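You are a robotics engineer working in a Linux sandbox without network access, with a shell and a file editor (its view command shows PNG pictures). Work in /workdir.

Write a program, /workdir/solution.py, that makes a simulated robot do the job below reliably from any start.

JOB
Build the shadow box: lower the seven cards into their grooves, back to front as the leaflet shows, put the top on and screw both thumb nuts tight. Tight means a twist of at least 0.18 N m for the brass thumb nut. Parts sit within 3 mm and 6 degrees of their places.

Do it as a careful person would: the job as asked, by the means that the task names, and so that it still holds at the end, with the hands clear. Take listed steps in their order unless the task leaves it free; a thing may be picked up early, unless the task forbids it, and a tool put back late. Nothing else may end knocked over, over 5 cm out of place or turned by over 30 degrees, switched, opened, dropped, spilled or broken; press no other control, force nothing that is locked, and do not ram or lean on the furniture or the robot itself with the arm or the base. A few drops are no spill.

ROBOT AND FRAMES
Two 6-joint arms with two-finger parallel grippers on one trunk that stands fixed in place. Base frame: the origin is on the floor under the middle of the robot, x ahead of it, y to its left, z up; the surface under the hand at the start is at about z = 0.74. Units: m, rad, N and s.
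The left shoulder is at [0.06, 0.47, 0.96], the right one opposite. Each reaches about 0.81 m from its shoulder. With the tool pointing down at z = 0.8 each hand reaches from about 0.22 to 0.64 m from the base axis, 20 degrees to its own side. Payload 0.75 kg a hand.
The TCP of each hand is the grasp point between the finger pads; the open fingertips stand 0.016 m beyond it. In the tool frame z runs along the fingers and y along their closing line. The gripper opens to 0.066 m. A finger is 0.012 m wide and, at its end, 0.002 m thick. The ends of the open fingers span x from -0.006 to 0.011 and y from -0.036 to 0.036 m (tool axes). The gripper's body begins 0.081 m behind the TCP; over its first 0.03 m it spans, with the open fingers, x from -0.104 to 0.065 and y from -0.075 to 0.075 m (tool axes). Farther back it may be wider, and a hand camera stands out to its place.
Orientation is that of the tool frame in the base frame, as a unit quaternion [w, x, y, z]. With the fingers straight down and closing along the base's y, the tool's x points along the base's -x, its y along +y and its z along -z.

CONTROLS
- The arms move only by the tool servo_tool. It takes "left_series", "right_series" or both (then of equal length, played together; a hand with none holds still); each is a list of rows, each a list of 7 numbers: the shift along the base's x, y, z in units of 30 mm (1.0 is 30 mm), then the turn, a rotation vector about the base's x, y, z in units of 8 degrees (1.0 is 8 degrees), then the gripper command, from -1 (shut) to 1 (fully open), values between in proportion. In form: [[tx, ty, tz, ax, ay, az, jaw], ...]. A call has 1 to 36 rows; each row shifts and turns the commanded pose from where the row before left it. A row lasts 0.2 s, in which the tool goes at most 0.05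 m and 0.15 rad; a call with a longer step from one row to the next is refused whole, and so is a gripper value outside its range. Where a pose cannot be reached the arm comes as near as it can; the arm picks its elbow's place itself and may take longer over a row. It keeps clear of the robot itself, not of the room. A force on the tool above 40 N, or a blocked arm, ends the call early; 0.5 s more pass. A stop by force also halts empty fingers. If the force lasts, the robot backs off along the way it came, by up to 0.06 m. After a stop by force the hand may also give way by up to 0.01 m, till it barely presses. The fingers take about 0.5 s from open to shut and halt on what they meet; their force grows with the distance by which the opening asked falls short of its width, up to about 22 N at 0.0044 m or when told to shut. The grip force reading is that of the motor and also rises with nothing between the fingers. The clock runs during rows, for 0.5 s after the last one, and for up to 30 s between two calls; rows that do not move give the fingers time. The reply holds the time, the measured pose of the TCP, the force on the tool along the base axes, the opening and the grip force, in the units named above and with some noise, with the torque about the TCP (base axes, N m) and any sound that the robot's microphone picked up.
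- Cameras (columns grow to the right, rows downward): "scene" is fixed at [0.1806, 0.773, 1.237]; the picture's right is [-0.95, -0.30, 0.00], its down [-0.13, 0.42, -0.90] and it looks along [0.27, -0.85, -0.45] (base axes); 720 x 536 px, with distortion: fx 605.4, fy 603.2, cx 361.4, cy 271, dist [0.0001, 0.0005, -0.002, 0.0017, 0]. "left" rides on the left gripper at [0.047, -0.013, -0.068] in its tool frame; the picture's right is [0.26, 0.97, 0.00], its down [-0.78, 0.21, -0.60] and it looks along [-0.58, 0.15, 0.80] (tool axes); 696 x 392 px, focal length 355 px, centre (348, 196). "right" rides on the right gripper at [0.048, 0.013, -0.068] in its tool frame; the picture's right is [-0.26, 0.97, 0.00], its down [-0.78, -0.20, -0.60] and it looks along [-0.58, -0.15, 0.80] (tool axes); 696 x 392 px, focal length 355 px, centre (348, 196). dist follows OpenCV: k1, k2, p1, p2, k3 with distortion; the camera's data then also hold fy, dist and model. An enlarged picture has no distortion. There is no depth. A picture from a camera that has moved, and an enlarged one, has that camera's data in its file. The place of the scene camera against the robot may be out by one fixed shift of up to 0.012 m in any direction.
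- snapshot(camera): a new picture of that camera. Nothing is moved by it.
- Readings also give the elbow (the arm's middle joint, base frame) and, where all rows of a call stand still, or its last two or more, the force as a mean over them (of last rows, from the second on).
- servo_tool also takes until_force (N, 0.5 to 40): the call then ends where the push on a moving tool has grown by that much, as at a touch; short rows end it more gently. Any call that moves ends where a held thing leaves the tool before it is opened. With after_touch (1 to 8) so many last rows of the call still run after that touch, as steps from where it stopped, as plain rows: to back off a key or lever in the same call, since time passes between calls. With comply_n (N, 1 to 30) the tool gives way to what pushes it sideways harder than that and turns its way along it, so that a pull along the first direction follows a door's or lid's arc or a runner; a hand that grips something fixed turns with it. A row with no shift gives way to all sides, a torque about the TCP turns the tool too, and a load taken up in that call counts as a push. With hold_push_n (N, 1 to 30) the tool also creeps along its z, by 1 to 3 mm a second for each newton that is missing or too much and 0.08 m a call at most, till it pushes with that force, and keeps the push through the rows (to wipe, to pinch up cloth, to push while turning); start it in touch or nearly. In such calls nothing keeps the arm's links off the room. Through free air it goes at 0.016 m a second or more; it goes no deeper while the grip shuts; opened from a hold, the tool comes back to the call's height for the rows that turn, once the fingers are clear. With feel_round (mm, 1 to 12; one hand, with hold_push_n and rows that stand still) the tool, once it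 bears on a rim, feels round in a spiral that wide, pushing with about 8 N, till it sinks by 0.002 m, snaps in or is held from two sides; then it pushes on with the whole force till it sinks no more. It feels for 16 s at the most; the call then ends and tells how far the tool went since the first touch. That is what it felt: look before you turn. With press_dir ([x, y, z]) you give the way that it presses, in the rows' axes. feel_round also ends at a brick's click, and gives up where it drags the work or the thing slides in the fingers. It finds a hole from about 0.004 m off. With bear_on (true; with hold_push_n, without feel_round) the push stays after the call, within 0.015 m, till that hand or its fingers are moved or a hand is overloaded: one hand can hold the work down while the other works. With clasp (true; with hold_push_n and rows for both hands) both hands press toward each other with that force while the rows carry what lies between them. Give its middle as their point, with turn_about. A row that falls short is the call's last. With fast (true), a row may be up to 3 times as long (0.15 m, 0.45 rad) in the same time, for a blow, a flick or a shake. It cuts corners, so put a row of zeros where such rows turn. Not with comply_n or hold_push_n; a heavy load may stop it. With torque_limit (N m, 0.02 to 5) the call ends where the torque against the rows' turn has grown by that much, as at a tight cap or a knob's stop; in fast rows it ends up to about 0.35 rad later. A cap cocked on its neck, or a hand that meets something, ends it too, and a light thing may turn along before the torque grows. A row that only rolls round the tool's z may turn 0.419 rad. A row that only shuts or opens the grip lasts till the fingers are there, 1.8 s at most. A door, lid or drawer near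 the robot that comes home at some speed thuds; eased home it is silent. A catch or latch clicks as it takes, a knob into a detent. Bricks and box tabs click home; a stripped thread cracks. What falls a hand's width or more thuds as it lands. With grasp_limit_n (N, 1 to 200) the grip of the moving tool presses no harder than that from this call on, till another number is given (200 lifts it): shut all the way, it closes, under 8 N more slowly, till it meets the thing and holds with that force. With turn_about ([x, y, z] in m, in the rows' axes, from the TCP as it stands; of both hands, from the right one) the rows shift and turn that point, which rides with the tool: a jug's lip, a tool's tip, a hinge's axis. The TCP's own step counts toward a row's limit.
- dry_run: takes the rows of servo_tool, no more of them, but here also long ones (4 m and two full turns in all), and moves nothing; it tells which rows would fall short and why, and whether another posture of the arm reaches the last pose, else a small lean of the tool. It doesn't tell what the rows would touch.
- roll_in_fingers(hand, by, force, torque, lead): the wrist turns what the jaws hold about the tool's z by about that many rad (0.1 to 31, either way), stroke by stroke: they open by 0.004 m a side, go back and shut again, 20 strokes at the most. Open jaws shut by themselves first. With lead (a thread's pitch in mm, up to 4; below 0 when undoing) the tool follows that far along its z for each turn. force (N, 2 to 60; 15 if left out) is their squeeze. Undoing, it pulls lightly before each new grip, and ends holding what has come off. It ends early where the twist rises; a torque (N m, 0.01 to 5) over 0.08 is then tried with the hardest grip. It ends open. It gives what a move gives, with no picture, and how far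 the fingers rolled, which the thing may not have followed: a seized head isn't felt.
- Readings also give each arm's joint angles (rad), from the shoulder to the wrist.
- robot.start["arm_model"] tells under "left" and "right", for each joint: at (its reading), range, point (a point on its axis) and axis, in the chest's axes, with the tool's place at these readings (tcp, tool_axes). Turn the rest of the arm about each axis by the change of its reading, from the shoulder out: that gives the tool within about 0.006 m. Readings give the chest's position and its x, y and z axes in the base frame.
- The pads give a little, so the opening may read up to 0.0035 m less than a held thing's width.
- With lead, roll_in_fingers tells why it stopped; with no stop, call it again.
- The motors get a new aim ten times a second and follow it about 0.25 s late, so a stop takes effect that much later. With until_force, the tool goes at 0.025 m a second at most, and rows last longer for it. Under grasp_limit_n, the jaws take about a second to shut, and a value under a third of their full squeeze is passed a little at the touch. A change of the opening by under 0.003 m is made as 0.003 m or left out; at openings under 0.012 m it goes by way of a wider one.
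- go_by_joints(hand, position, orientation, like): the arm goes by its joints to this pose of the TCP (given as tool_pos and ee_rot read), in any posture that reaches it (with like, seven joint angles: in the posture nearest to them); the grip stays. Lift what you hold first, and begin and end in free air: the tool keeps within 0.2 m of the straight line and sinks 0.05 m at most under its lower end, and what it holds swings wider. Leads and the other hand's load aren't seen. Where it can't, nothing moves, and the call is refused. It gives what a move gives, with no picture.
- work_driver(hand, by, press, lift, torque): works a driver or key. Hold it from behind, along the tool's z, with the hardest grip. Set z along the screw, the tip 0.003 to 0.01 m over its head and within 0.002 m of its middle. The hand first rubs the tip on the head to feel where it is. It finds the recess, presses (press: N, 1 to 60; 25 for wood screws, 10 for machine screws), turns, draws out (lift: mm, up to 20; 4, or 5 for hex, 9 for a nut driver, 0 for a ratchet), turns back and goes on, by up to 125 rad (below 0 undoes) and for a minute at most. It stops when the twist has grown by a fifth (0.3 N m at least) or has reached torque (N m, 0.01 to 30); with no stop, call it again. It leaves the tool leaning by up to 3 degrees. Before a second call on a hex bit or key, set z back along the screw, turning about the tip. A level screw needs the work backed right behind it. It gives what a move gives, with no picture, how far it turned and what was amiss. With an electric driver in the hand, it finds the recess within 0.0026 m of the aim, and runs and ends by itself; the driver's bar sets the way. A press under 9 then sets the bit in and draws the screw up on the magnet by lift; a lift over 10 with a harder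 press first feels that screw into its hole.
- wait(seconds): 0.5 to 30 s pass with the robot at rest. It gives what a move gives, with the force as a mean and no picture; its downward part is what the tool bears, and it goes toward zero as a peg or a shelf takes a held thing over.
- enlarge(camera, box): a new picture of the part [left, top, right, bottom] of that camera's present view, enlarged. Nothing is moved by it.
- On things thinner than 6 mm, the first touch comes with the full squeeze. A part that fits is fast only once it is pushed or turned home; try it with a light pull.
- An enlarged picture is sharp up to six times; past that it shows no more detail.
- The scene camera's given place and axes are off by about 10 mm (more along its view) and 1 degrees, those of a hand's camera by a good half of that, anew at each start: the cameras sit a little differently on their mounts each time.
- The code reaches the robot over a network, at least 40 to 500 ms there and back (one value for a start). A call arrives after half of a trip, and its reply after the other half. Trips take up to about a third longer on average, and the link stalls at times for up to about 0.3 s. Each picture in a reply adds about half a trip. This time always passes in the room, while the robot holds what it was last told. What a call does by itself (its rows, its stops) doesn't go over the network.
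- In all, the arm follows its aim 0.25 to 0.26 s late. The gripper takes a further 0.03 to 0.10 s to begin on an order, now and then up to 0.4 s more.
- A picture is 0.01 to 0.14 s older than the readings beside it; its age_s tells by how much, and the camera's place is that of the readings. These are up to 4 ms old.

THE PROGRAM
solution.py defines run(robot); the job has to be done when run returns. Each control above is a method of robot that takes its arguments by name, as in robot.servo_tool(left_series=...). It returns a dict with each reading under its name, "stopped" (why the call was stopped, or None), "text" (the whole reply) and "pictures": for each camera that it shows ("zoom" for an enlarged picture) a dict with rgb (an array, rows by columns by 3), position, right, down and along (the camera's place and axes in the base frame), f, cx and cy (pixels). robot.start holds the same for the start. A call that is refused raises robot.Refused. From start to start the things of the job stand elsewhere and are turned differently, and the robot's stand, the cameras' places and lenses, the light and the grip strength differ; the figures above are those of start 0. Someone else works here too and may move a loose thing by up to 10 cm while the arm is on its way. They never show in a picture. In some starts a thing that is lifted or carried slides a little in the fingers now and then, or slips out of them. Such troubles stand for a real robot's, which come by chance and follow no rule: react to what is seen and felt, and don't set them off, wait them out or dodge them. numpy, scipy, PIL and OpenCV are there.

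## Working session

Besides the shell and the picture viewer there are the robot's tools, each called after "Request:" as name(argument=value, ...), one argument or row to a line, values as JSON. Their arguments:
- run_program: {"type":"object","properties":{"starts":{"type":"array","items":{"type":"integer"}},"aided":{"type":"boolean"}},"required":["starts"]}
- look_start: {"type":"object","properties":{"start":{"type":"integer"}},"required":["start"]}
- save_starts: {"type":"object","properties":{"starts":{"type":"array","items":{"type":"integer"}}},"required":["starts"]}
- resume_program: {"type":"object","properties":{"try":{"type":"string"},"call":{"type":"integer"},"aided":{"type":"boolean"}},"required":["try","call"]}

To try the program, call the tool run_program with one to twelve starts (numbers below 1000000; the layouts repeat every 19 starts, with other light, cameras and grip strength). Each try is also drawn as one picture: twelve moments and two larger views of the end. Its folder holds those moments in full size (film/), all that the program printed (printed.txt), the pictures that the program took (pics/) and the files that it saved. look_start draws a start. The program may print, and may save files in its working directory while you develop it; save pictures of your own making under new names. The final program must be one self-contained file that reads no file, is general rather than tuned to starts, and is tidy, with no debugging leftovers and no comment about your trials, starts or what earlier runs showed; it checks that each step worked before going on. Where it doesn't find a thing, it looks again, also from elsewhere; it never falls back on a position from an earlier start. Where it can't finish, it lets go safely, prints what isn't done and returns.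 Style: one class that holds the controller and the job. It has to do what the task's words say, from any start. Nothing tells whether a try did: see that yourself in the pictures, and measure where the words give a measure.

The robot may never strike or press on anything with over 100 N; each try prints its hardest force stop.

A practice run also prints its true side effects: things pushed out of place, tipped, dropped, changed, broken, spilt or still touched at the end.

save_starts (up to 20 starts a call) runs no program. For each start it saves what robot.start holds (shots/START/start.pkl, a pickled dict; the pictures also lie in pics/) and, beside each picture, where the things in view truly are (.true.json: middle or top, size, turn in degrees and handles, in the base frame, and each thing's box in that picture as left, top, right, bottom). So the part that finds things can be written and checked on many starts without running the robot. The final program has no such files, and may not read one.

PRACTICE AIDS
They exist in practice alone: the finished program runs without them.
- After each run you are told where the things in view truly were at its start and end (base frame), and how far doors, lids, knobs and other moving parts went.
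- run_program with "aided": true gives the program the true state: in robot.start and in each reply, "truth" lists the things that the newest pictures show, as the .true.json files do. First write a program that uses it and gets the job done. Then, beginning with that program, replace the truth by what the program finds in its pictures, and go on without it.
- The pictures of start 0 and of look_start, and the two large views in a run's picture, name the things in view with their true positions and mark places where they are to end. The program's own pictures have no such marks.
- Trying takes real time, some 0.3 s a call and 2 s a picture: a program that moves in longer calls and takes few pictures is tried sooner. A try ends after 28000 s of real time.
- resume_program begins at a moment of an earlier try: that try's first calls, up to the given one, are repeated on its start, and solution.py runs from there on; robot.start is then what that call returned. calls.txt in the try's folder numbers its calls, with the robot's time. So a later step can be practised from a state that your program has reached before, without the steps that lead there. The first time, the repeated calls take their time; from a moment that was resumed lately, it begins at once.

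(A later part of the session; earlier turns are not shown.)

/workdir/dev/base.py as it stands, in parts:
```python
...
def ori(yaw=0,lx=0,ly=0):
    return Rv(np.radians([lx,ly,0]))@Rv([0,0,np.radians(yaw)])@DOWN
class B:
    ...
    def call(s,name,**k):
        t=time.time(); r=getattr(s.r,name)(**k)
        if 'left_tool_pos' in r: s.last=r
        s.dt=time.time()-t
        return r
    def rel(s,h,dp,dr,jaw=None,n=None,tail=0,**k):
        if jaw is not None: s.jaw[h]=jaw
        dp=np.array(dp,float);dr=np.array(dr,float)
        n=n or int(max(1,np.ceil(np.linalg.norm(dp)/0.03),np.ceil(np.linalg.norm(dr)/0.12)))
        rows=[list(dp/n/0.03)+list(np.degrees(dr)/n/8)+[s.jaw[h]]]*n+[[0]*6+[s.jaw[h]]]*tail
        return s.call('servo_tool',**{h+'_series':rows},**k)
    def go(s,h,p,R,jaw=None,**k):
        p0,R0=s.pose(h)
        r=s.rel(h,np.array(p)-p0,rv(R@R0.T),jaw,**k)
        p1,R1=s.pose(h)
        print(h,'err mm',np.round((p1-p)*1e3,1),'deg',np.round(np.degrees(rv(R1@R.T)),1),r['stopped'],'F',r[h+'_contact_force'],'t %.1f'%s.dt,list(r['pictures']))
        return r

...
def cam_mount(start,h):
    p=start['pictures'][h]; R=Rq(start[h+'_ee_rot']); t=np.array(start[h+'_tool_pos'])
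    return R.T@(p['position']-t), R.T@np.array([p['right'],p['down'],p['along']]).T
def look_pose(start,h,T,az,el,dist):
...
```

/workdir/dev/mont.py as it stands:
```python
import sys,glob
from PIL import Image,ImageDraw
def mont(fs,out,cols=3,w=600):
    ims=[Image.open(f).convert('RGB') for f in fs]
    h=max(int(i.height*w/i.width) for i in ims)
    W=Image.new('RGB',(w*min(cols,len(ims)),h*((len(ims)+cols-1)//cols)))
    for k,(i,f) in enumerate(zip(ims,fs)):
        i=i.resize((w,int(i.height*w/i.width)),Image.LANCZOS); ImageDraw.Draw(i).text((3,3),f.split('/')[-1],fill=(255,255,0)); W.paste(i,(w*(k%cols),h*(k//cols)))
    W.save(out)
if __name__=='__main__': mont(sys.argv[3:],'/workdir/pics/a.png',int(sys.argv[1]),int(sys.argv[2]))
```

View /workdir/pics/a.png

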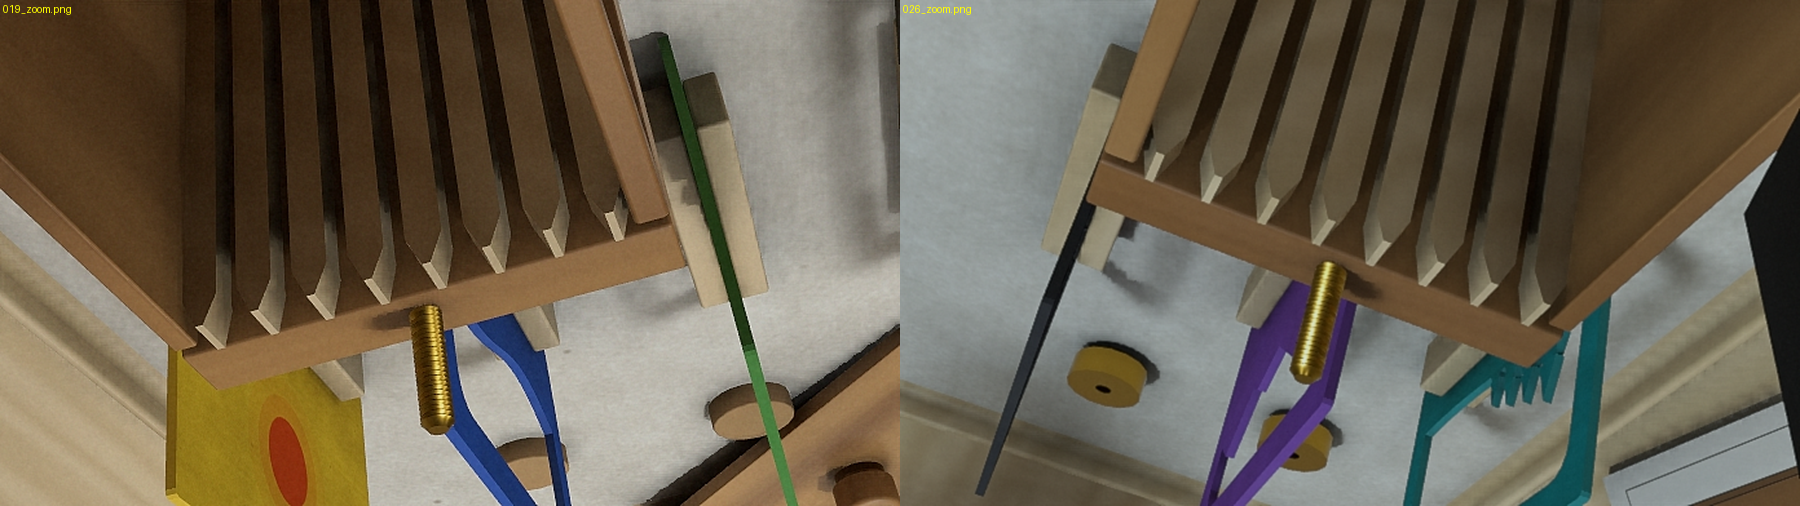

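```bash
cd /workdir
cat > dev/vis.py <<'E'
import numpy as np, cv2, json
from scipy.spatial.transform import Rotation as Rot
from PIL import Image
MM=1e-3
def rotvec(R): return Rot.from_matrix(R).as_rotvec()
def rotmat(v): return Rot.from_rotvec(v).as_matrix()
def pose(R=None,p=(0,0,0)):
    T=np.eye(4); T[:3,3]=p
    if R is not None: T[:3,:3]=R
    return T
inv=np.linalg.inv
def apply(T,X): return np.asarray(X)@T[:3,:3].T+T[:3,3]
def twist(d): return pose(rotmat(d[3:]),d[:3])
def unit(v): return v/np.maximum(np.linalg.norm(v,axis=-1,keepdims=True),1e-12)

def loft(lo,hi,fine=False):
    lo,hi=np.array(lo,float)*MM,np.array(hi,float)*MM
    n=len(lo); nx=np.roll(np.arange(n),-1); mid=(lo.mean(0)+hi.mean(0))/2
    N=unit(np.vstack([np.cross(lo[nx]-lo,hi-lo),np.cross(lo[1]-lo[0],lo[2]-lo[1]),np.cross(hi[1]-hi[0],hi[2]-hi[1])]))
    P=np.vstack([lo,lo[:1],hi[:1]])
    N*=np.sign(((P-mid)*N).sum(1))[:,None]
    k=np.arange(n)
    return dict(planes=np.c_[N,(N*P).sum(1)],a=np.vstack([lo,lo,hi]),b=np.vstack([hi,lo[nx],hi[nx]]),
                n1=N[np.r_[k,k,k]],n2=N[np.r_[k-1+n*(k==0),[n]*n,[n+1]*n]],fine=np.full(3*n,fine))
def box(x,y,z,fine=False):
    q=[(x[0],y[0]),(x[1],y[0]),(x[1],y[1]),(x[0],y[1])]
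    return loft([p+(z[0],) for p in q],[p+(z[1],) for p in q],fine)
def cone(x,y,z,r,n=16,fine=False):
    a=np.arange(n)*2*np.pi/n
    return loft(*[np.c_[x+r[i]*np.cos(a),y+r[i]*np.sin(a),np.full(n,z[i])] for i in (0,1)],fine)
def model(solids):
    m={k:np.concatenate([s[k] for s in solids]) for k in ('a','b','n1','n2','fine')}
    m['planes']=np.vstack([s['planes'] for s in solids])
    m['first']=np.cumsum([0]+[len(s['planes']) for s in solids[:-1]])
    return m
def hidden(m,eye,X,margin=-0.00025):
    N,d=m['planes'][:,:3],m['planes'][:,3]+margin
    num=d-X@N.T; den=(eye-X)@N.T
    t=num/np.where(np.abs(den)<1e-12,1e-12,den)
    enter=np.maximum.reduceat(np.where(den<0,t,0),m['first'],axis=1)
    leave=np.minimum.reduceat(np.where(den>=0,t,1),m['first'],axis=1)
    return (np.maximum(enter,0)<np.minimum(leave,1)).any(1)
def project(pic,X):
    z=np.maximum(X[:,2],1e-3)
    return np.c_[pic['f']*X[:,0]/z+pic['cx'],pic['f']*X[:,1]/z+pic['cy']]
def samples(pic,m,T,step=6,blockers=(),fine=True,pad=4):
    """T: model in camera"""
    eye=inv(T)[:3,3]
    f1=((eye-m['a'])*m['n1']).sum(1)>0; f2=((eye-m['a'])*m['n2']).sum(1)>0
    use=((f1!=f2)|(f1&f2&((m['n1']*m['n2']).sum(1)<0.8)))&(fine|~m['fine'])
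    e=np.flatnonzero(use)
    L=np.linalg.norm(project(pic,apply(T,m['a'][e]))-project(pic,apply(T,m['b'][e])),axis=1)
    n=np.clip(np.round(L/step),L>2,150).astype(int)
    idx=np.repeat(e,n); t=(np.arange(n.sum())-np.repeat(np.cumsum(n)-n,n)+0.5)/np.repeat(n,n)
    D=m['b'][idx]-m['a'][idx]; X=m['a'][idx]+t[:,None]*D
    C=apply(T,X); uv=project(pic,C); h,w=pic['rgb'].shape[:2]
    ok=(C[:,2]>0.02)&(uv[:,0]>-pad*0+pad)&(uv[:,0]<w-pad)&(uv[:,1]>pad)&(uv[:,1]<h-pad)
    ok[ok]=~hidden(m,eye,X[ok])
    for b,Tb in blockers:
        Ti=inv(Tb); ok[ok]=~hidden(b,Ti[:3,3],apply(Ti,C[ok]),0.0005)
    return X[ok],unit(D[ok]),idx[ok],t[ok]
def normals(pic,T,X,D):
    uv=project(pic,apply(T,X)); t=unit(project(pic,apply(T,X+D*1e-4))-uv)
    return uv,np.c_[-t[:,1],t[:,0]]
def prep(pic):
    if 'tone' not in pic:
        pic['tone']=cv2.GaussianBlur(np.log(pic['rgb'].astype(np.float32)+25),(0,0),0.8)
    return pic['tone']
def find_edges(pic,uv,n,reach,keep=3,least=0.012):
    img=prep(pic); s=np.arange(-reach-1,reach+1.01,0.5); t=np.c_[n[:,1],-n[:,0]]
    prof=0
    for o in (-2,0,2):
        P=(uv[:,None]+s[None,:,None]*n[:,None]+o*t[:,None]).astype(np.float32)
        prof=prof+cv2.remap(img,P[...,0],P[...,1],cv2.INTER_LINEAR,borderMode=cv2.BORDER_REPLICATE)/3
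    g=np.sqrt(((prof[:,2:]-prof[:,:-2])**2).reshape(len(uv),len(s)-2,-1).mean(2))
    c=g[:,1:-1]; peak=np.where((c>g[:,:-2])&(c>=g[:,2:])&(c>least),c,0)
    k=np.argsort(-peak,axis=1)[:,:keep]; r=np.arange(len(uv))[:,None]
    a,b,c=g[r,k],g[r,k+1],g[r,k+2]
    off=s[k+2]+0.25*(a-c)/np.minimum(a-2*b+c,-1e-9)
    st=peak[r,k]; st=np.where(st>0.25*st[:,:1],st,0)
    return np.where(st>0,off,1e3),st
def jac(pic,T,X,n):
    C=apply(T,X); z=C[:,2]
    g=pic['f']/z[:,None]*np.c_[n,-(n*C[:,:2]).sum(1)/z]@T[:3,:3]
    return np.c_[g,np.cross(X,g)]
def refine(pic,m,T,sched=((8,False),(5,False),(3,True),(2,True)),blockers=(),prior=(0.02,0.1),step=6):
    T0=T.copy(); W=np.diag([prior[0]**-2]*3+[prior[1]**-2]*3)
    for reach,fine in sched:
        X,D,_,_=samples(pic,m,T,step,blockers,fine)
        if len(X)<10: return T,0,None
        uv,n=normals(pic,T,X,D); off,st=find_edges(pic,uv,n,reach+1); tgt=(uv*n).sum(1)[:,None]+off
        for c in np.linspace(reach,max(reach/2,1.3),4):
            r=tgt-(project(pic,apply(T,X))*n).sum(1)[:,None]
            w=np.minimum(st/0.05,1)*np.maximum(1-(r/c)**2,0)**2
            k=w.argmax(1); i=np.arange(len(X)); r=r[i,k]; w=w[i,k]
            J=jac(pic,T,X,n); E=inv(T0)@T
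            H=J.T@(J*w[:,None])/(c*c)+W
            T=T@twist(np.linalg.solve(H,J.T@(w*r)/(c*c)-W@np.r_[E[:3,3],rotvec(E[:3,:3])]))
    return T,w.mean(),H
def load(f):
    j=json.load(open(f[:-4]+'.json')); j['rgb']=np.array(Image.open(f).convert('RGB'))
    j['T']=pose(Rot.from_matrix(np.array([j['right'],j['down'],j['along']]).T).as_matrix(),j['position']); return j
def draw(pic,items,k=1,step=4,blockers=()):
    im=cv2.resize(pic['rgb'],None,fx=k,fy=k,interpolation=cv2.INTER_CUBIC)
    for (m,T),col in zip(items,[(0,255,0),(255,0,255),(0,255,255),(255,0,0)]*4):
        X,D,_,_=samples(pic,m,T,step/k,blockers)
        for u in (project(pic,apply(T,X))+0.5)*k-0.5:
            x,y=int(round(u[0])),int(round(u[1])); im[y,x]=col
    return im
def save(ims,cols=2,out='/workdir/pics/a.png'):
    h=max(i.shape[0] for i in ims); w=max(i.shape[1] for i in ims)
    W=np.zeros((h*((len(ims)+cols-1)//cols),w*min(cols,len(ims)),3),np.uint8)
    for k,i in enumerate(ims): W[h*(k//cols):h*(k//cols)+i.shape[0],w*(k%cols):w*(k%cols)+i.shape[1]]=i
    Image.fromarray(W).save(out)
E
cat > t.py <<'E'
import sys; sys.path.insert(0,'dev')
from vis import *
from scipy.optimize import least_squares
p=load('runs/003_start7/pics/005_zoom.png')
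F=pose(None,[0.45,0.01,0.745])
def pts(v):
    x0,x1,yi,yo,zt,zb,ys,xs,xr0,xr1,yr,zr=v
    return np.array([[x0,yo,zt],[x0,yi,zt],[x1,yi,zt],[x1,yo,zt],[x0,-yi,zt],[x0,-yo,zt],[x1,-yo,zt],[x1,-yi,zt],[-47,82,zb],[47,-82,zb],[xs,ys,zt],[xs,ys,115],[xs,-ys,zt],[xs,-ys,115],[xr0,yr,zr],[xr1,yr,zr],[xr0,-yr,zr],[xr1,-yr,zr],[x0,yo,zb],[x0,yi,zb],[-47,82,0]])*MM
U=np.array([(42,158),(84,175),(252,28),(213,12),(482,376),(520,395),(681,224),(640,205),(10,393),(688,455),(150,92),(153,29),(582,294),(587,232),(87,180),(97,170),(470,370),(480,360),(48,388),(87,408),(11,412)])
def res(x):
    T=inv(p['T'])@F@twist(x[:6])
    return np.r_[(project(p,apply(T,pts(x[6:])))-U).ravel(),x[:3]*100,x[3:6]*100,(x[-1]-x[10]+0.5)*3]
r=least_squares(res,[0]*6+[-40,40,60,75,95,8,68,0,-40,-35,60,95]);print(np.round(r.x[:6],4),np.round(r.x[6:],1),np.round(r.fun,1))
E
python3 t.py
```

```text
[-0.002  -0.0158  0.0088  0.0024 -0.002  -0.0006] [-38.5  39.2  62.1  74.7  93.2   6.9  67.8   0.6 -38.9 -34.3  59.8  93.1] [ 1.4 -1.1 -3.   0.6 -0.5 -0.2  1.7 -1.  -2.9 -2.7  2.4 -0.2  0.3  1.
 -0.8  0.7  0.2  1.8 -0.2 -2.2  2.1 -0.6 -0.8 -0.2 -1.   1.9  0.9  0.1
  0.1 -0.   0.6  0.9  0.4  0.4  0.3  0.1  1.2  0.7 -2.2 -0.3 -0.2  0.3
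 -0.2 -1.6  0.9  0.2 -0.2 -0.1  1.3]
```

```bash
cd /workdir; cat >> dev/vis.py <<'E'

def responses(pic,k):
    key=('resp',k)
    if key not in pic:
        img=prep(pic)
        if k>2: img=cv2.GaussianBlur(img,(0,0),k/4)
        gx,gy=[cv2.Sobel(img,cv2.CV_32F,*d,scale=1/8) for d in ((1,0),(0,1))]
        a,b,c=[cv2.blur(v.mean(2),(3,3)) for v in (gx*gx,gy*gy,gx*gy)]
        mag=np.hypot(a-b,2*c)+1e-9; strong=np.minimum(np.sqrt(mag)/0.03,1)
        out=[]
        for t in np.arange(12)*np.pi/6:
            r=strong*np.maximum(((a-b)*np.float32(np.cos(t))+2*c*np.float32(np.sin(t)))/mag,0)**4
            r=cv2.GaussianBlur(cv2.dilate(r,np.ones((k+1,k+1))),(0,0),k/2)[::k,::k]
            out.append(r-0.6*cv2.GaussianBlur(r,(0,0),6))
        pic[key]=out
    return pic[key]
def silhouette(pic,m,T,k=1):
    h,w=pic['rgb'].shape[:2]; mask=np.zeros(((h+k-1)//k,(w+k-1)//k),np.uint8)
    for V in m['hulls']:
        C=apply(T,V)
        if C[:,2].min()>0.005: cv2.fillConvexPoly(mask,cv2.convexHull(np.int32(project(pic,C)/k*8)),1,shift=3)
    return mask
def search(pic,m,guesses,radius,k=3,blockers=(),best=4):
    n=int(radius/k)+1; R=[np.pad(r,n+1) for r in responses(pic,k)]; found=[]
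    for T in guesses:
        X,D,_,_=samples(pic,m,T,3*k,blockers,False)
        if len(X)<10: continue
        uv,nr=normals(pic,T,X,D); b=np.round(np.arctan2(nr[:,1],nr[:,0])/np.pi*12).astype(int)%12
        S=0
        for (u,v),i in zip(np.round(uv/k).astype(int)+1,b): S=S+R[i][v:v+2*n+1,u:u+2*n+1]
        S=S/len(X); v,u=np.unravel_index(S.argmax(),S.shape)
        c=uv.mean(0)-[pic['cx'],pic['cy']]
        r0,r1=unit(np.r_[c,pic['f']]),unit(np.r_[c+[(u-n)*k,(v-n)*k],pic['f']])
        found.append((S.max(),pose(rotmat(np.cross(r0,r1)))@T))
    return sorted(found,key=lambda t:-t[0])[:best]
def variants(T,centre,rolls=(-4,0,4),ranges=(0.95,1,1.05)):
    c=apply(T,centre)
    return [pose(None,c*(s-1))@pose(rotmat(unit(c)*np.radians(r)))@T for r in rolls for s in ranges]
def locate(pic,m,guesses,radius,k=3,blockers=(),**kw):
    fits=[refine(pic,m,T,blockers=blockers,**kw) for _,T in search(pic,m,guesses,radius,k,blockers)]
    return max(fits,key=lambda f:f[1],default=(None,0,None))
E
sed -i "s/return dict(planes=np.c_\[N/return dict(hull=np.vstack([lo,hi]),planes=np.c_[N/; s/    m\['planes'\]=np.vstack/    m['hulls']=[s['hull'] for s in solids]\n    m['planes']=np.vstack/" dev/vis.py
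cat > dev/parts.py <<'E'
from vis import *
FP=dict(zb=7,x0=-38.5,x1=39.5,yi=61,yo=75,zt=93,ys=68,xs=0.5,rs=2.5,zs=112.5,xr0=-38.5,xr1=-34,zr0=88,zr1=93,yp=55,zsill=12,xb0=36,xb1=39.5,zbk=93,
        r0=-31,pitch=9,rw=3,rt=0.6,rz0=85,rz1=93,ry=54,bx=47,by=82,yr=60)
def frame_model(P=FP):
    g=type('P',(),P)
    S=[box((-g.bx,g.bx),(-g.by,g.by),(0,g.zb)),box((g.xb0,g.xb1),(-g.yr,g.yr),(g.zb,g.zbk)),
       box((g.xr0,g.xr1),(-g.yr,g.yr),(g.zr0,g.zr1)),box((g.xr0,g.xr1),(-g.yr,g.yr),(g.zb,g.zsill),True)]
    for s in (1,-1):
        S+=[box((g.x0,g.x1),(s*g.yi,s*g.yo),(g.zb,g.zt)),box((g.xr0,g.xr1),(s*g.yp,s*g.yr),(g.zsill,g.zr0),True),
            cone(g.xs,s*g.ys,(g.zt,g.zs),(g.rs,g.rs),12),cone(g.xs,s*g.ys,(g.zs,115),(g.rs,1),12,True)]
        for i in range(8):
            x=g.r0+g.pitch*i
            q=[(x-g.rw,g.zb),(x+g.rw,g.zb),(x+g.rw,g.rz0),(x+g.rt,g.rz1),(x-g.rt,g.rz1),(x-g.rw,g.rz0)]
            S.append(loft(*[[(a,s*y,b) for a,b in q] for y in (g.ry,g.yi)],True))
    return model(S)
E
cat > t.py <<'E'
import sys,glob,time,pickle; sys.path.insert(0,'dev')
from parts import *
m=frame_model(); ims=[]; out=[]
for f,F in [(f,[0.399,0.01,0.745]) for f in sorted(glob.glob('runs/006*/pics/*zoom.png'))]+[(f,[0.45,0.01,0.745]) for f in ['runs/003_start7/pics/005_zoom.png','runs/007_start7/pics/014_zoom.png']]:
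    p=load(f); T0=inv(p['T'])@pose(None,F); t=time.time()
    T,q,H=locate(p,m,variants(T0,[0,0,0.06]),100,4)
    E=pose(None,F)@inv(T)
    print(f[-12:],round(q,2),'cam off',np.round((E[:3,3]-p['T'][:3,3])*1e3,1),np.round(np.degrees(rotvec(E[:3,:3]@p['T'][:3,:3].T)),1),round(time.time()-t,2))
    ims.append(draw(p,[(m,T)])); out.append((f,T))
pickle.dump(out,open('pics/fits.pkl','wb'))
save([ims[i] for i in (0,2,3,7,10,11)],2)
E
python3 t.py
```

```text
007_zoom.png 0.48 cam off [-8.4  3.4  1.9] [-1.8 -1.1  0.3] 0.28
011_zoom.png 0.61 cam off [-6.1 -5.9  0.1] [-2.  -1.   0.4] 0.21
016_zoom.png 0.51 cam off [-7.1 -2.4  3.3] [-1.4 -2.4 -0.4] 0.21
021_zoom.png 0.43 cam off [-4.4  6.7  0.3] [-0.5 -0.9  0. ] 0.26
025_zoom.png 0.5 cam off [-7.5 10.1  0.8] [-1.5 -1.6 -1.4] 0.23
030_zoom.png 0.37 cam off [-4.4  1.4  0.5] [-1.4 -0.4 -0.3] 0.28
036_zoom.png 0.4 cam off [ 7.5 -5.  -7.9] [-0.9 -1.8 -4.8] 0.28
040_zoom.png 0.63 cam off [-1.6 -9.  -6. ] [ 0.1 -2.8 -3.6] 0.23
045_zoom.png 0.46 cam off [ -2.9  -7.2 -10.4] [-0.9 -1.3 -4. ] 0.2
050_zoom.png 0.43 cam off [ 0.8 -1.9 -3.5] [-0.4 -1.2 -4. ] 0.26
054_zoom.png 0.47 cam off [ -1.4  -2.5 -13. ] [-2.  -2.  -2.7] 0.22
059_zoom.png 0.46 cam off [  1.1 -10.4  -7.1] [ 0.2 -1.3 -3.4] 0.22
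005_zoom.png 0.29 cam off [ 40.1   9.3 -25.8] [1.  1.2 1. ] 0.37
014_zoom.png 0.38 cam off [ 5.  19.1 -6.6] [-0.1  0.3 -0.2] 0.35
```

View /workdir/pics/a.png

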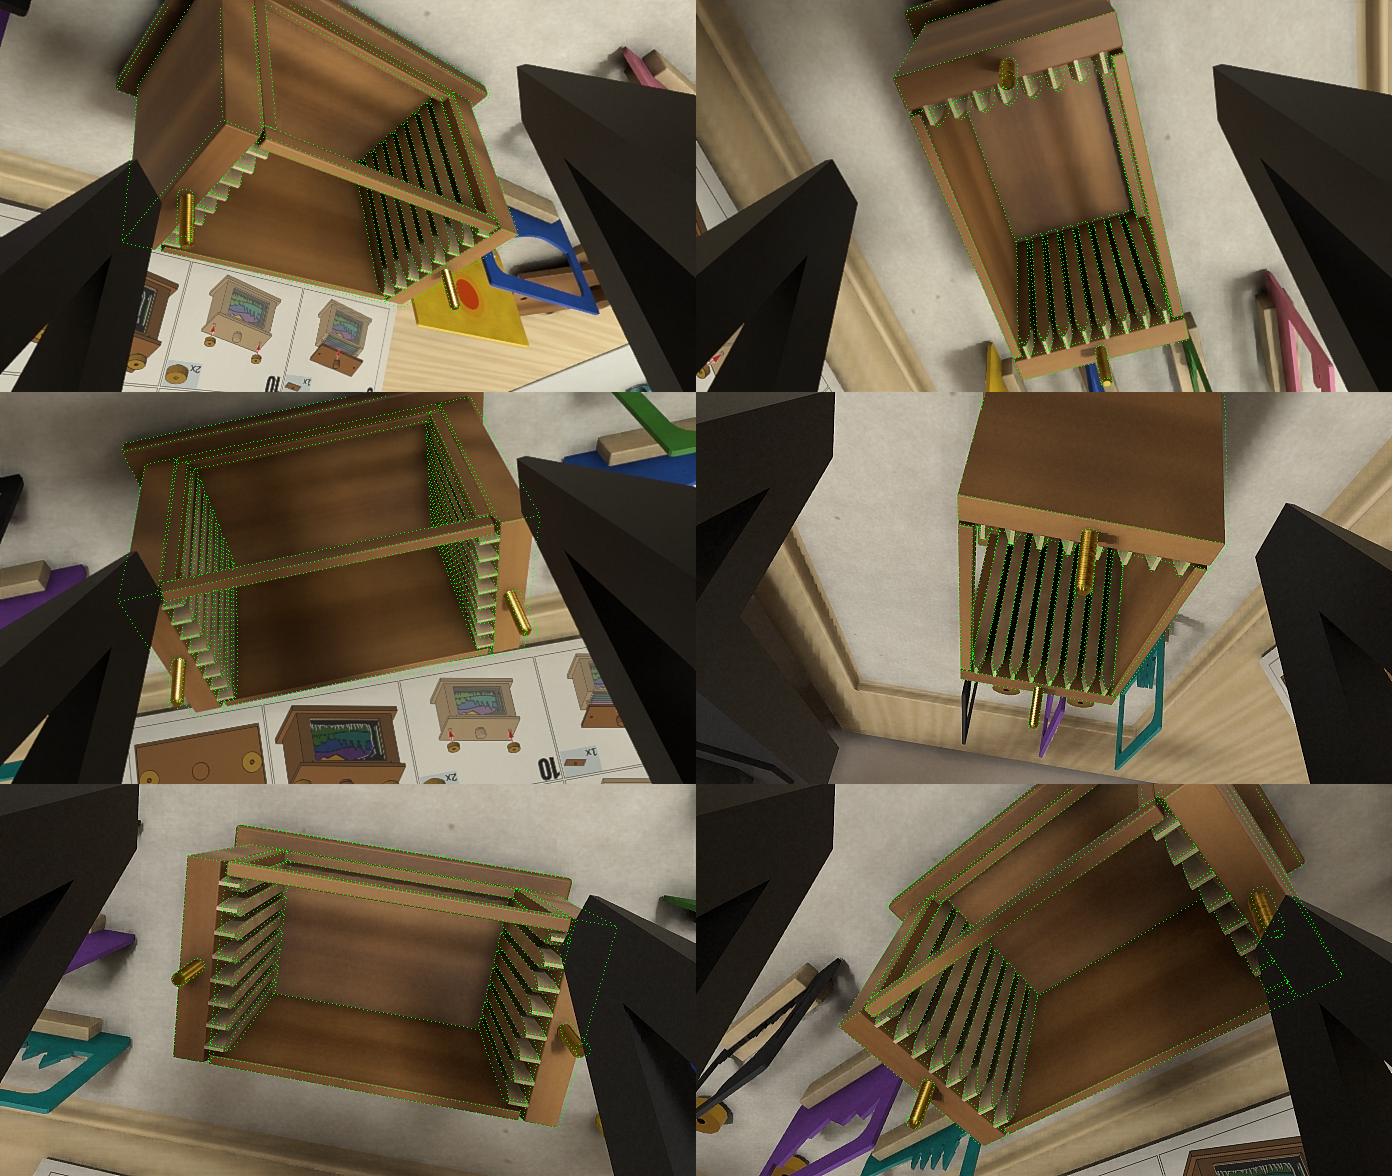

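```bash
cd /workdir; cat > dev/ba.py <<'E'
from vis import *
def adjust(build,P,free,views,reaches=(4,4,3,3,2,2,2),step=5,sig=3):
    """views: list of [pic,T]"""
    P=dict(P); P0=dict(P)
    for reach in reaches:
        m=build(P); dm=[]
        for k in free:
            Q=dict(P);Q[k]+=0.05; q=build(Q); dm.append(((q['a']-m['a'])/0.05,(q['b']-m['b'])/0.05))
        n=len(free); H=np.zeros((n+6*len(views),)*2); g=np.zeros(len(H)); qs=[]
        for j,(pic,T) in enumerate(views):
            X,D,idx,t=samples(pic,m,T,step); uv,nr=normals(pic,T,X,D); off,st=find_edges(pic,uv,nr,reach+1)
            w=np.minimum(st/0.05,1)*np.maximum(1-(off/reach)**2,0)**2; k=w.argmax(1); i=np.arange(len(X)); r=off[i,k]; w=w[i,k]
            Jp=jac(pic,T,X,nr); Jd=np.array([(Jp[:,:3]*(a[idx]*(1-t[:,None])+b[idx]*t[:,None])).sum(1) for a,b in dm]).T
            J=np.c_[Jd,Jp]; s=np.r_[np.arange(n),n+6*j+np.arange(6)]
            H[np.ix_(s,s)]+=J.T@(J*w[:,None]); g[s]+=J.T@(w*r); qs.append(w.mean())
        H[:n,:n]+=np.eye(n)/sig**2*10; g[:n]-=np.array([P[k]-P0[k] for k in free])/sig**2*10
        H[n:,n:]+=np.eye(len(H)-n)*1e2
        d=np.linalg.solve(H,g)
        for k,v in zip(free,d): P[k]+=v
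        for j,v in enumerate(views): v[1]=v[1]@twist(d[n+6*j:n+6*j+6])
    print(np.round(qs,2)); print({k:round(float(v),2) for k,v in P.items()})
    return P
E
cat > t.py <<'E'
import sys,glob,time,pickle; sys.path.insert(0,'dev')
from parts import *
from ba import *
V=[[load(f),T] for f,T in pickle.load(open('pics/fits.pkl','rb'))]
m=frame_model()
for f in ('runs/007_start7/pics/019_zoom.png','runs/007_start7/pics/026_zoom.png'):
    p0=load(f.replace('019_zoom','018_right').replace('026_zoom','024_left'))
    T,q,H=locate(p0,m,variants(inv(p0['T'])@pose(None,[0.45,0.01,0.745]),[0,0,0.06]),60,3); p=load(f); T,q,H=refine(p,m,T);print(q); V.append([p,T])
P=adjust(frame_model,FP,[k for k in FP if k not in('by','xs','zb')],V,(6,6,5,5,4,4,3,3,2,2,2,2))
m=frame_model(P)
save([draw(V[i][0],[(m,V[i][1])]) for i in (12,13,14,15)],2)
E
python3 t.py
```

```text
0.3473219172522684
0.4044162225266764
[0.83 0.83 0.82 0.81 0.83 0.82 0.84 0.88 0.83 0.64 0.82 0.79 0.4  0.83
 0.76 0.71]
{'zb': 7.0, 'x0': -39.13, 'x1': 39.08, 'yi': 62.33, 'yo': 74.76, 'zt': 92.92, 'ys': 67.84, 'xs': 0.5, 'rs': 2.48, 'zs': 111.99, 'xr0': -39.21, 'xr1': -34.43, 'zr0': 87.48, 'zr1': 92.83, 'yp': 55.21, 'zsill': 14.41, 'xb0': 35.21, 'xb1': 39.23, 'zbk': 92.83, 'r0': -31.36, 'pitch': 9.1, 'rw': 2.91, 'rt': 0.69, 'rz0': 87.51, 'rz1': 93.12, 'ry': 55.14, 'bx': 47.3, 'by': 82.0, 'yr': 60.18}
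```

View /workdir/pics/a.png

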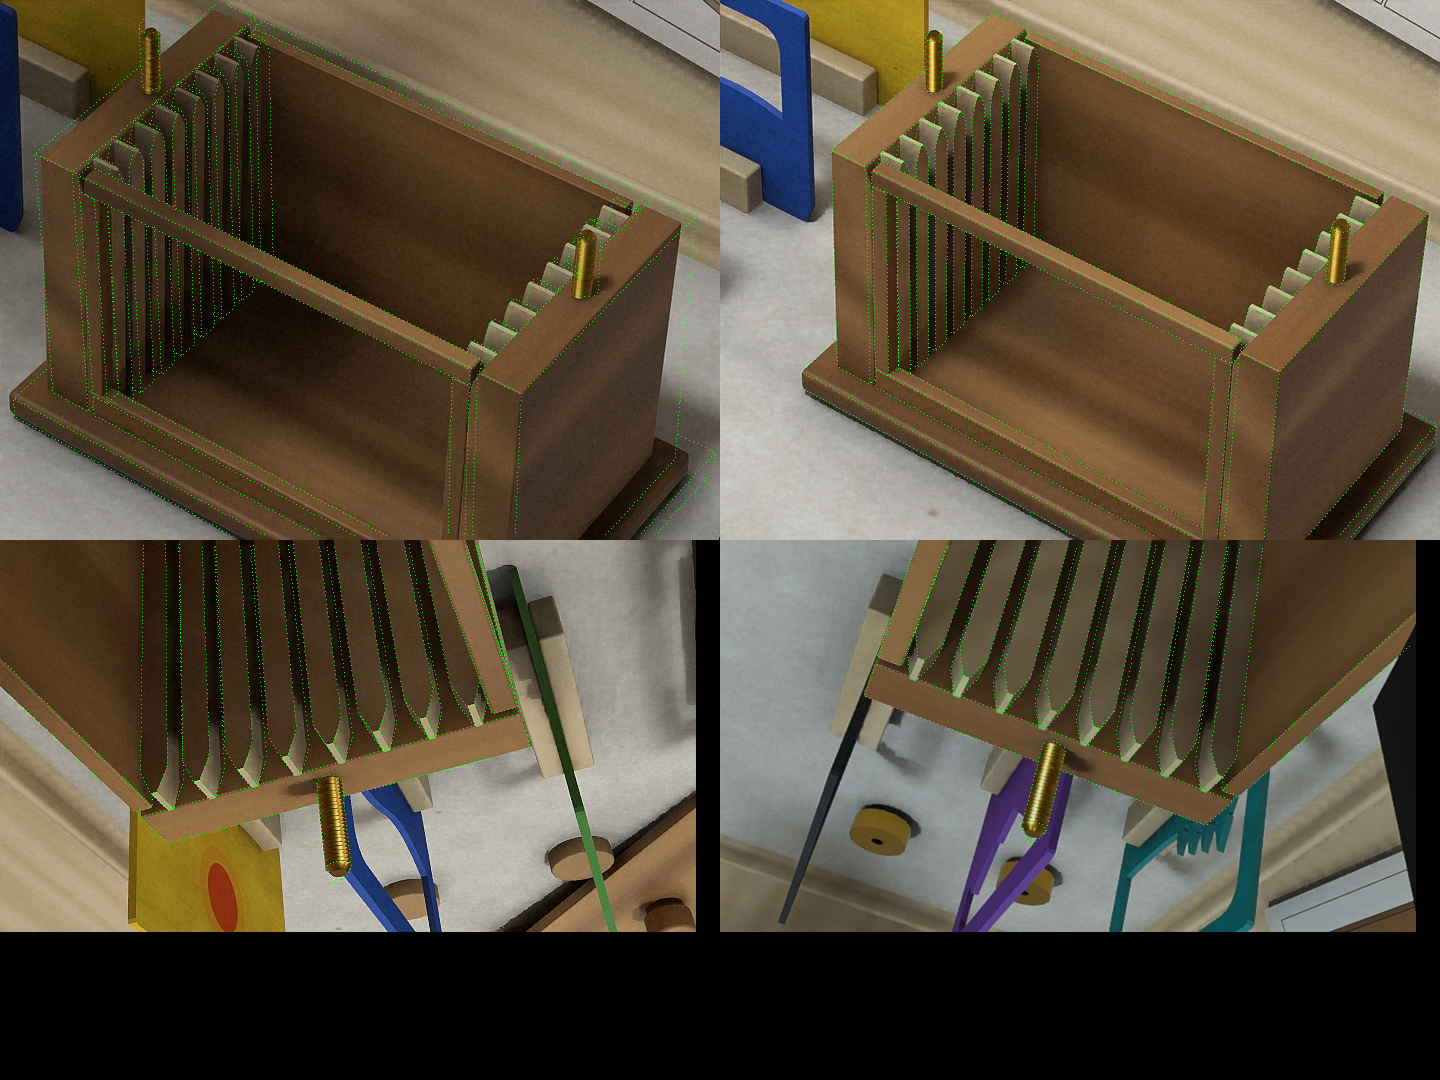

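```bash
cd /workdir; cat > dev/parts.py <<'E'
from vis import *
FP=dict(zb=7,x0=-39.1,x1=39.1,yi=62.3,yo=74.8,zt=92.9,ys=67.9,xs=0.5,rs=2.5,zs=112,xr0=-39.2,xr1=-34.4,zr0=87.5,zr1=92.9,yp=55.2,zsill=14.4,xb0=35.2,xb1=39.2,zbk=92.9,
        r0=-31.35,pitch=9.1,rw=2.9,rt=0.7,rz0=87.5,rz1=93,ry=55.1,bx=47.2,by=82,yr=60.1)
def frame_model(P=FP):
    g=type('P',(),P)
    S=[box((-g.bx,g.bx),(-g.by,g.by),(0,g.zb)),box((g.xb0,g.xb1),(-g.yr,g.yr),(g.zb,g.zbk)),
       box((g.xr0,g.xr1),(-g.yr,g.yr),(g.zr0,g.zr1)),box((g.xr0,g.xr1),(-g.yr,g.yr),(g.zb,g.zsill),True)]
    for s in (1,-1):
        q=[(g.yr,g.zb),(g.yo,g.zb),(g.yo,g.zt),(g.yi,g.zt),(g.yr,g.rz0)]
        S+=[loft(*[[(x,s*y,z) for y,z in q] for x in (g.x0,g.x1)]),box((g.xr0,g.xr1),(s*g.yp,s*g.yr),(g.zsill,g.zr0),True),
            cone(g.xs,s*g.ys,(g.zt,g.zs),(g.rs,g.rs),12),cone(g.xs,s*g.ys,(g.zs,115),(g.rs,1),12,True)]
        for i in range(8):
            x=g.r0+g.pitch*i
            q=[(x-g.rw,g.zb),(x+g.rw,g.zb),(x+g.rw,g.rz0),(x+g.rt,g.rz1),(x-g.rt,g.rz1),(x-g.rw,g.rz0)]
            S.append(loft(*[[(a,s*y,b) for a,b in q] for y in (g.ry,g.yi)],True))
    return model(S)
CP=dict(t=1.1,w=59,h=84,cy=3,cz=4)
def card_model(P=CP):
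    g=type('P',(),P)
    q=[(-g.w+g.cy,0),(g.w-g.cy,0),(g.w,g.cz),(g.w,g.h),(-g.w,g.h),(-g.w,g.cz)]
    return model([loft(*[[(x,y,z) for y,z in q] for x in (-g.t,g.t)])])
E
cat > t.py <<'E'
import sys,glob,time,pickle; sys.path.insert(0,'dev')
from parts import *
m=frame_model(); c=card_model()
p=load('runs/007_start7/pics/014_zoom.png'); F=pose(None,[0.4495,0.01,0.745])
T,q,H=locate(p,m,variants(inv(p['T'])@F,[0,0,0.06],(0,),(0.98,0.99,1,1.01,1.02)),100,4); print(q)
W=T@inv(F)
ims=[]
for i,P in zip(range(4,11),[(0.41,-0.18),(0.405,0.195),(0.53,-0.18),(0.465,0.195),(0.47,-0.18),(0.345,0.195),(0.525,0.195)]):
    p=load(f'runs/007_start7/pics/{i:03d}_zoom.png'); T=W@pose(None,P+(0.745,))
    T2,q,H=locate(p,c,[T],20,2,prior=(0.001,0.005)); print(q,np.round((inv(T)@T2)[:3,3]*1e3,1))
    y,z=np.meshgrid(np.arange(65,-65,-0.3),np.arange(90,-6,-0.3)); uv=project(p,apply(T2,np.c_[np.full(y.size,-1.1),y.ravel(),z.ravel()]*MM)).astype(np.float32).reshape(y.shape+(2,))
    im=cv2.remap(p['rgb'],uv[...,0],uv[...,1],cv2.INTER_LINEAR)
    for zz in range(0,90,10): im[int((90-zz)/.3),::4]=255
    for yy in range(-60,61,10): im[::4,int((65-yy)/.3)]=255
    ims.append(im)
save(ims,4)
E
python3 t.py
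```

```text
0.7810123658083339
0.48392398082681837 [-1.5 -4.  -1.6]
0.6341891452091799 [-2.3  0.5  0.3]
0.47340103766748703 [-0.9 -3.8 -1. ]
0.6014279507704078 [-2.   0.3  0.3]
0.45647642980497244 [-0.5 -3.5 -1.1]
0.6028644153728941 [-2.7  0.7  0.2]
0.6116042950891106 [-1.9  0.1  0.4]
```

View /workdir/pics/a.png

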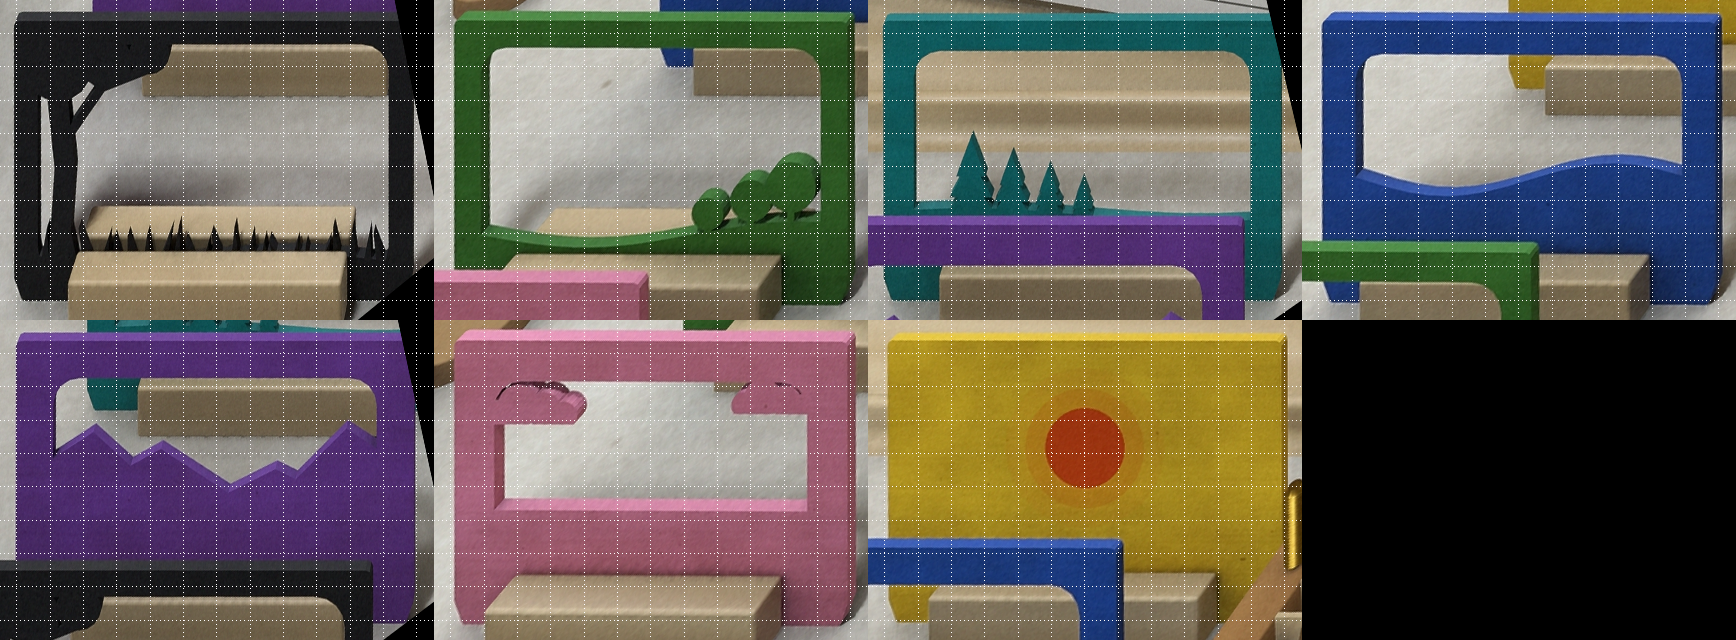

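```bash
cd /workdir; cat > solution.py <<'E'
import sys; sys.path.insert(0,'/workdir/dev')
from base import *
def run(robot):
    b=B(robot); log=[]
    def snap(h,tag):
        r=b.call('snapshot',camera=h); log.append((tag,h,r['pictures'][h],{k:v for k,v in b.last.items() if k!='pictures'}))
    F=[np.array(t['centre']) for t in robot.start['truth'] if 'frame' in t['name']][0]
    b.go('left',[0.35,0.35,1.0],ori(0)); b.go('right',[0.35,-0.35,1.0],ori(0))
    for j in (1,0.5,0,-0.4,-0.75):
        b.call('servo_tool',left_series=[[0]*6+[j]]*3,right_series=[[0]*6+[j]]*3)
        snap('left','jaw'); snap('right','jaw')
    for h,sg in (('left',1),('right',-1)):
        R=ori(90*sg,-28*sg); p=F+[0.0,0.02*sg,0.2]
        b.go(h,p,R,jaw=1); b.go(h,p,R); snap(h,'up')
        for i in range(4): b.rel(h,[0,0,-0.025],[0,0,0]); snap(h,'down')
        for i in range(3): b.rel(h,[0,0,0.025],[0,0,0]); snap(h,'up')
        for d in ([3,0,0],[-3,0,0],[-3,0,0],[0,3,0],[0,-3,0]): b.rel(h,np.array(d)*1e-3,[0,0,0]); snap(h,str(d))
        b.go(h,[0.35,0.35*sg,1.0],ori(0))
    pickle.dump((robot.start,log),open('log.pkl','wb'))
E
```

```text
(no output)
```

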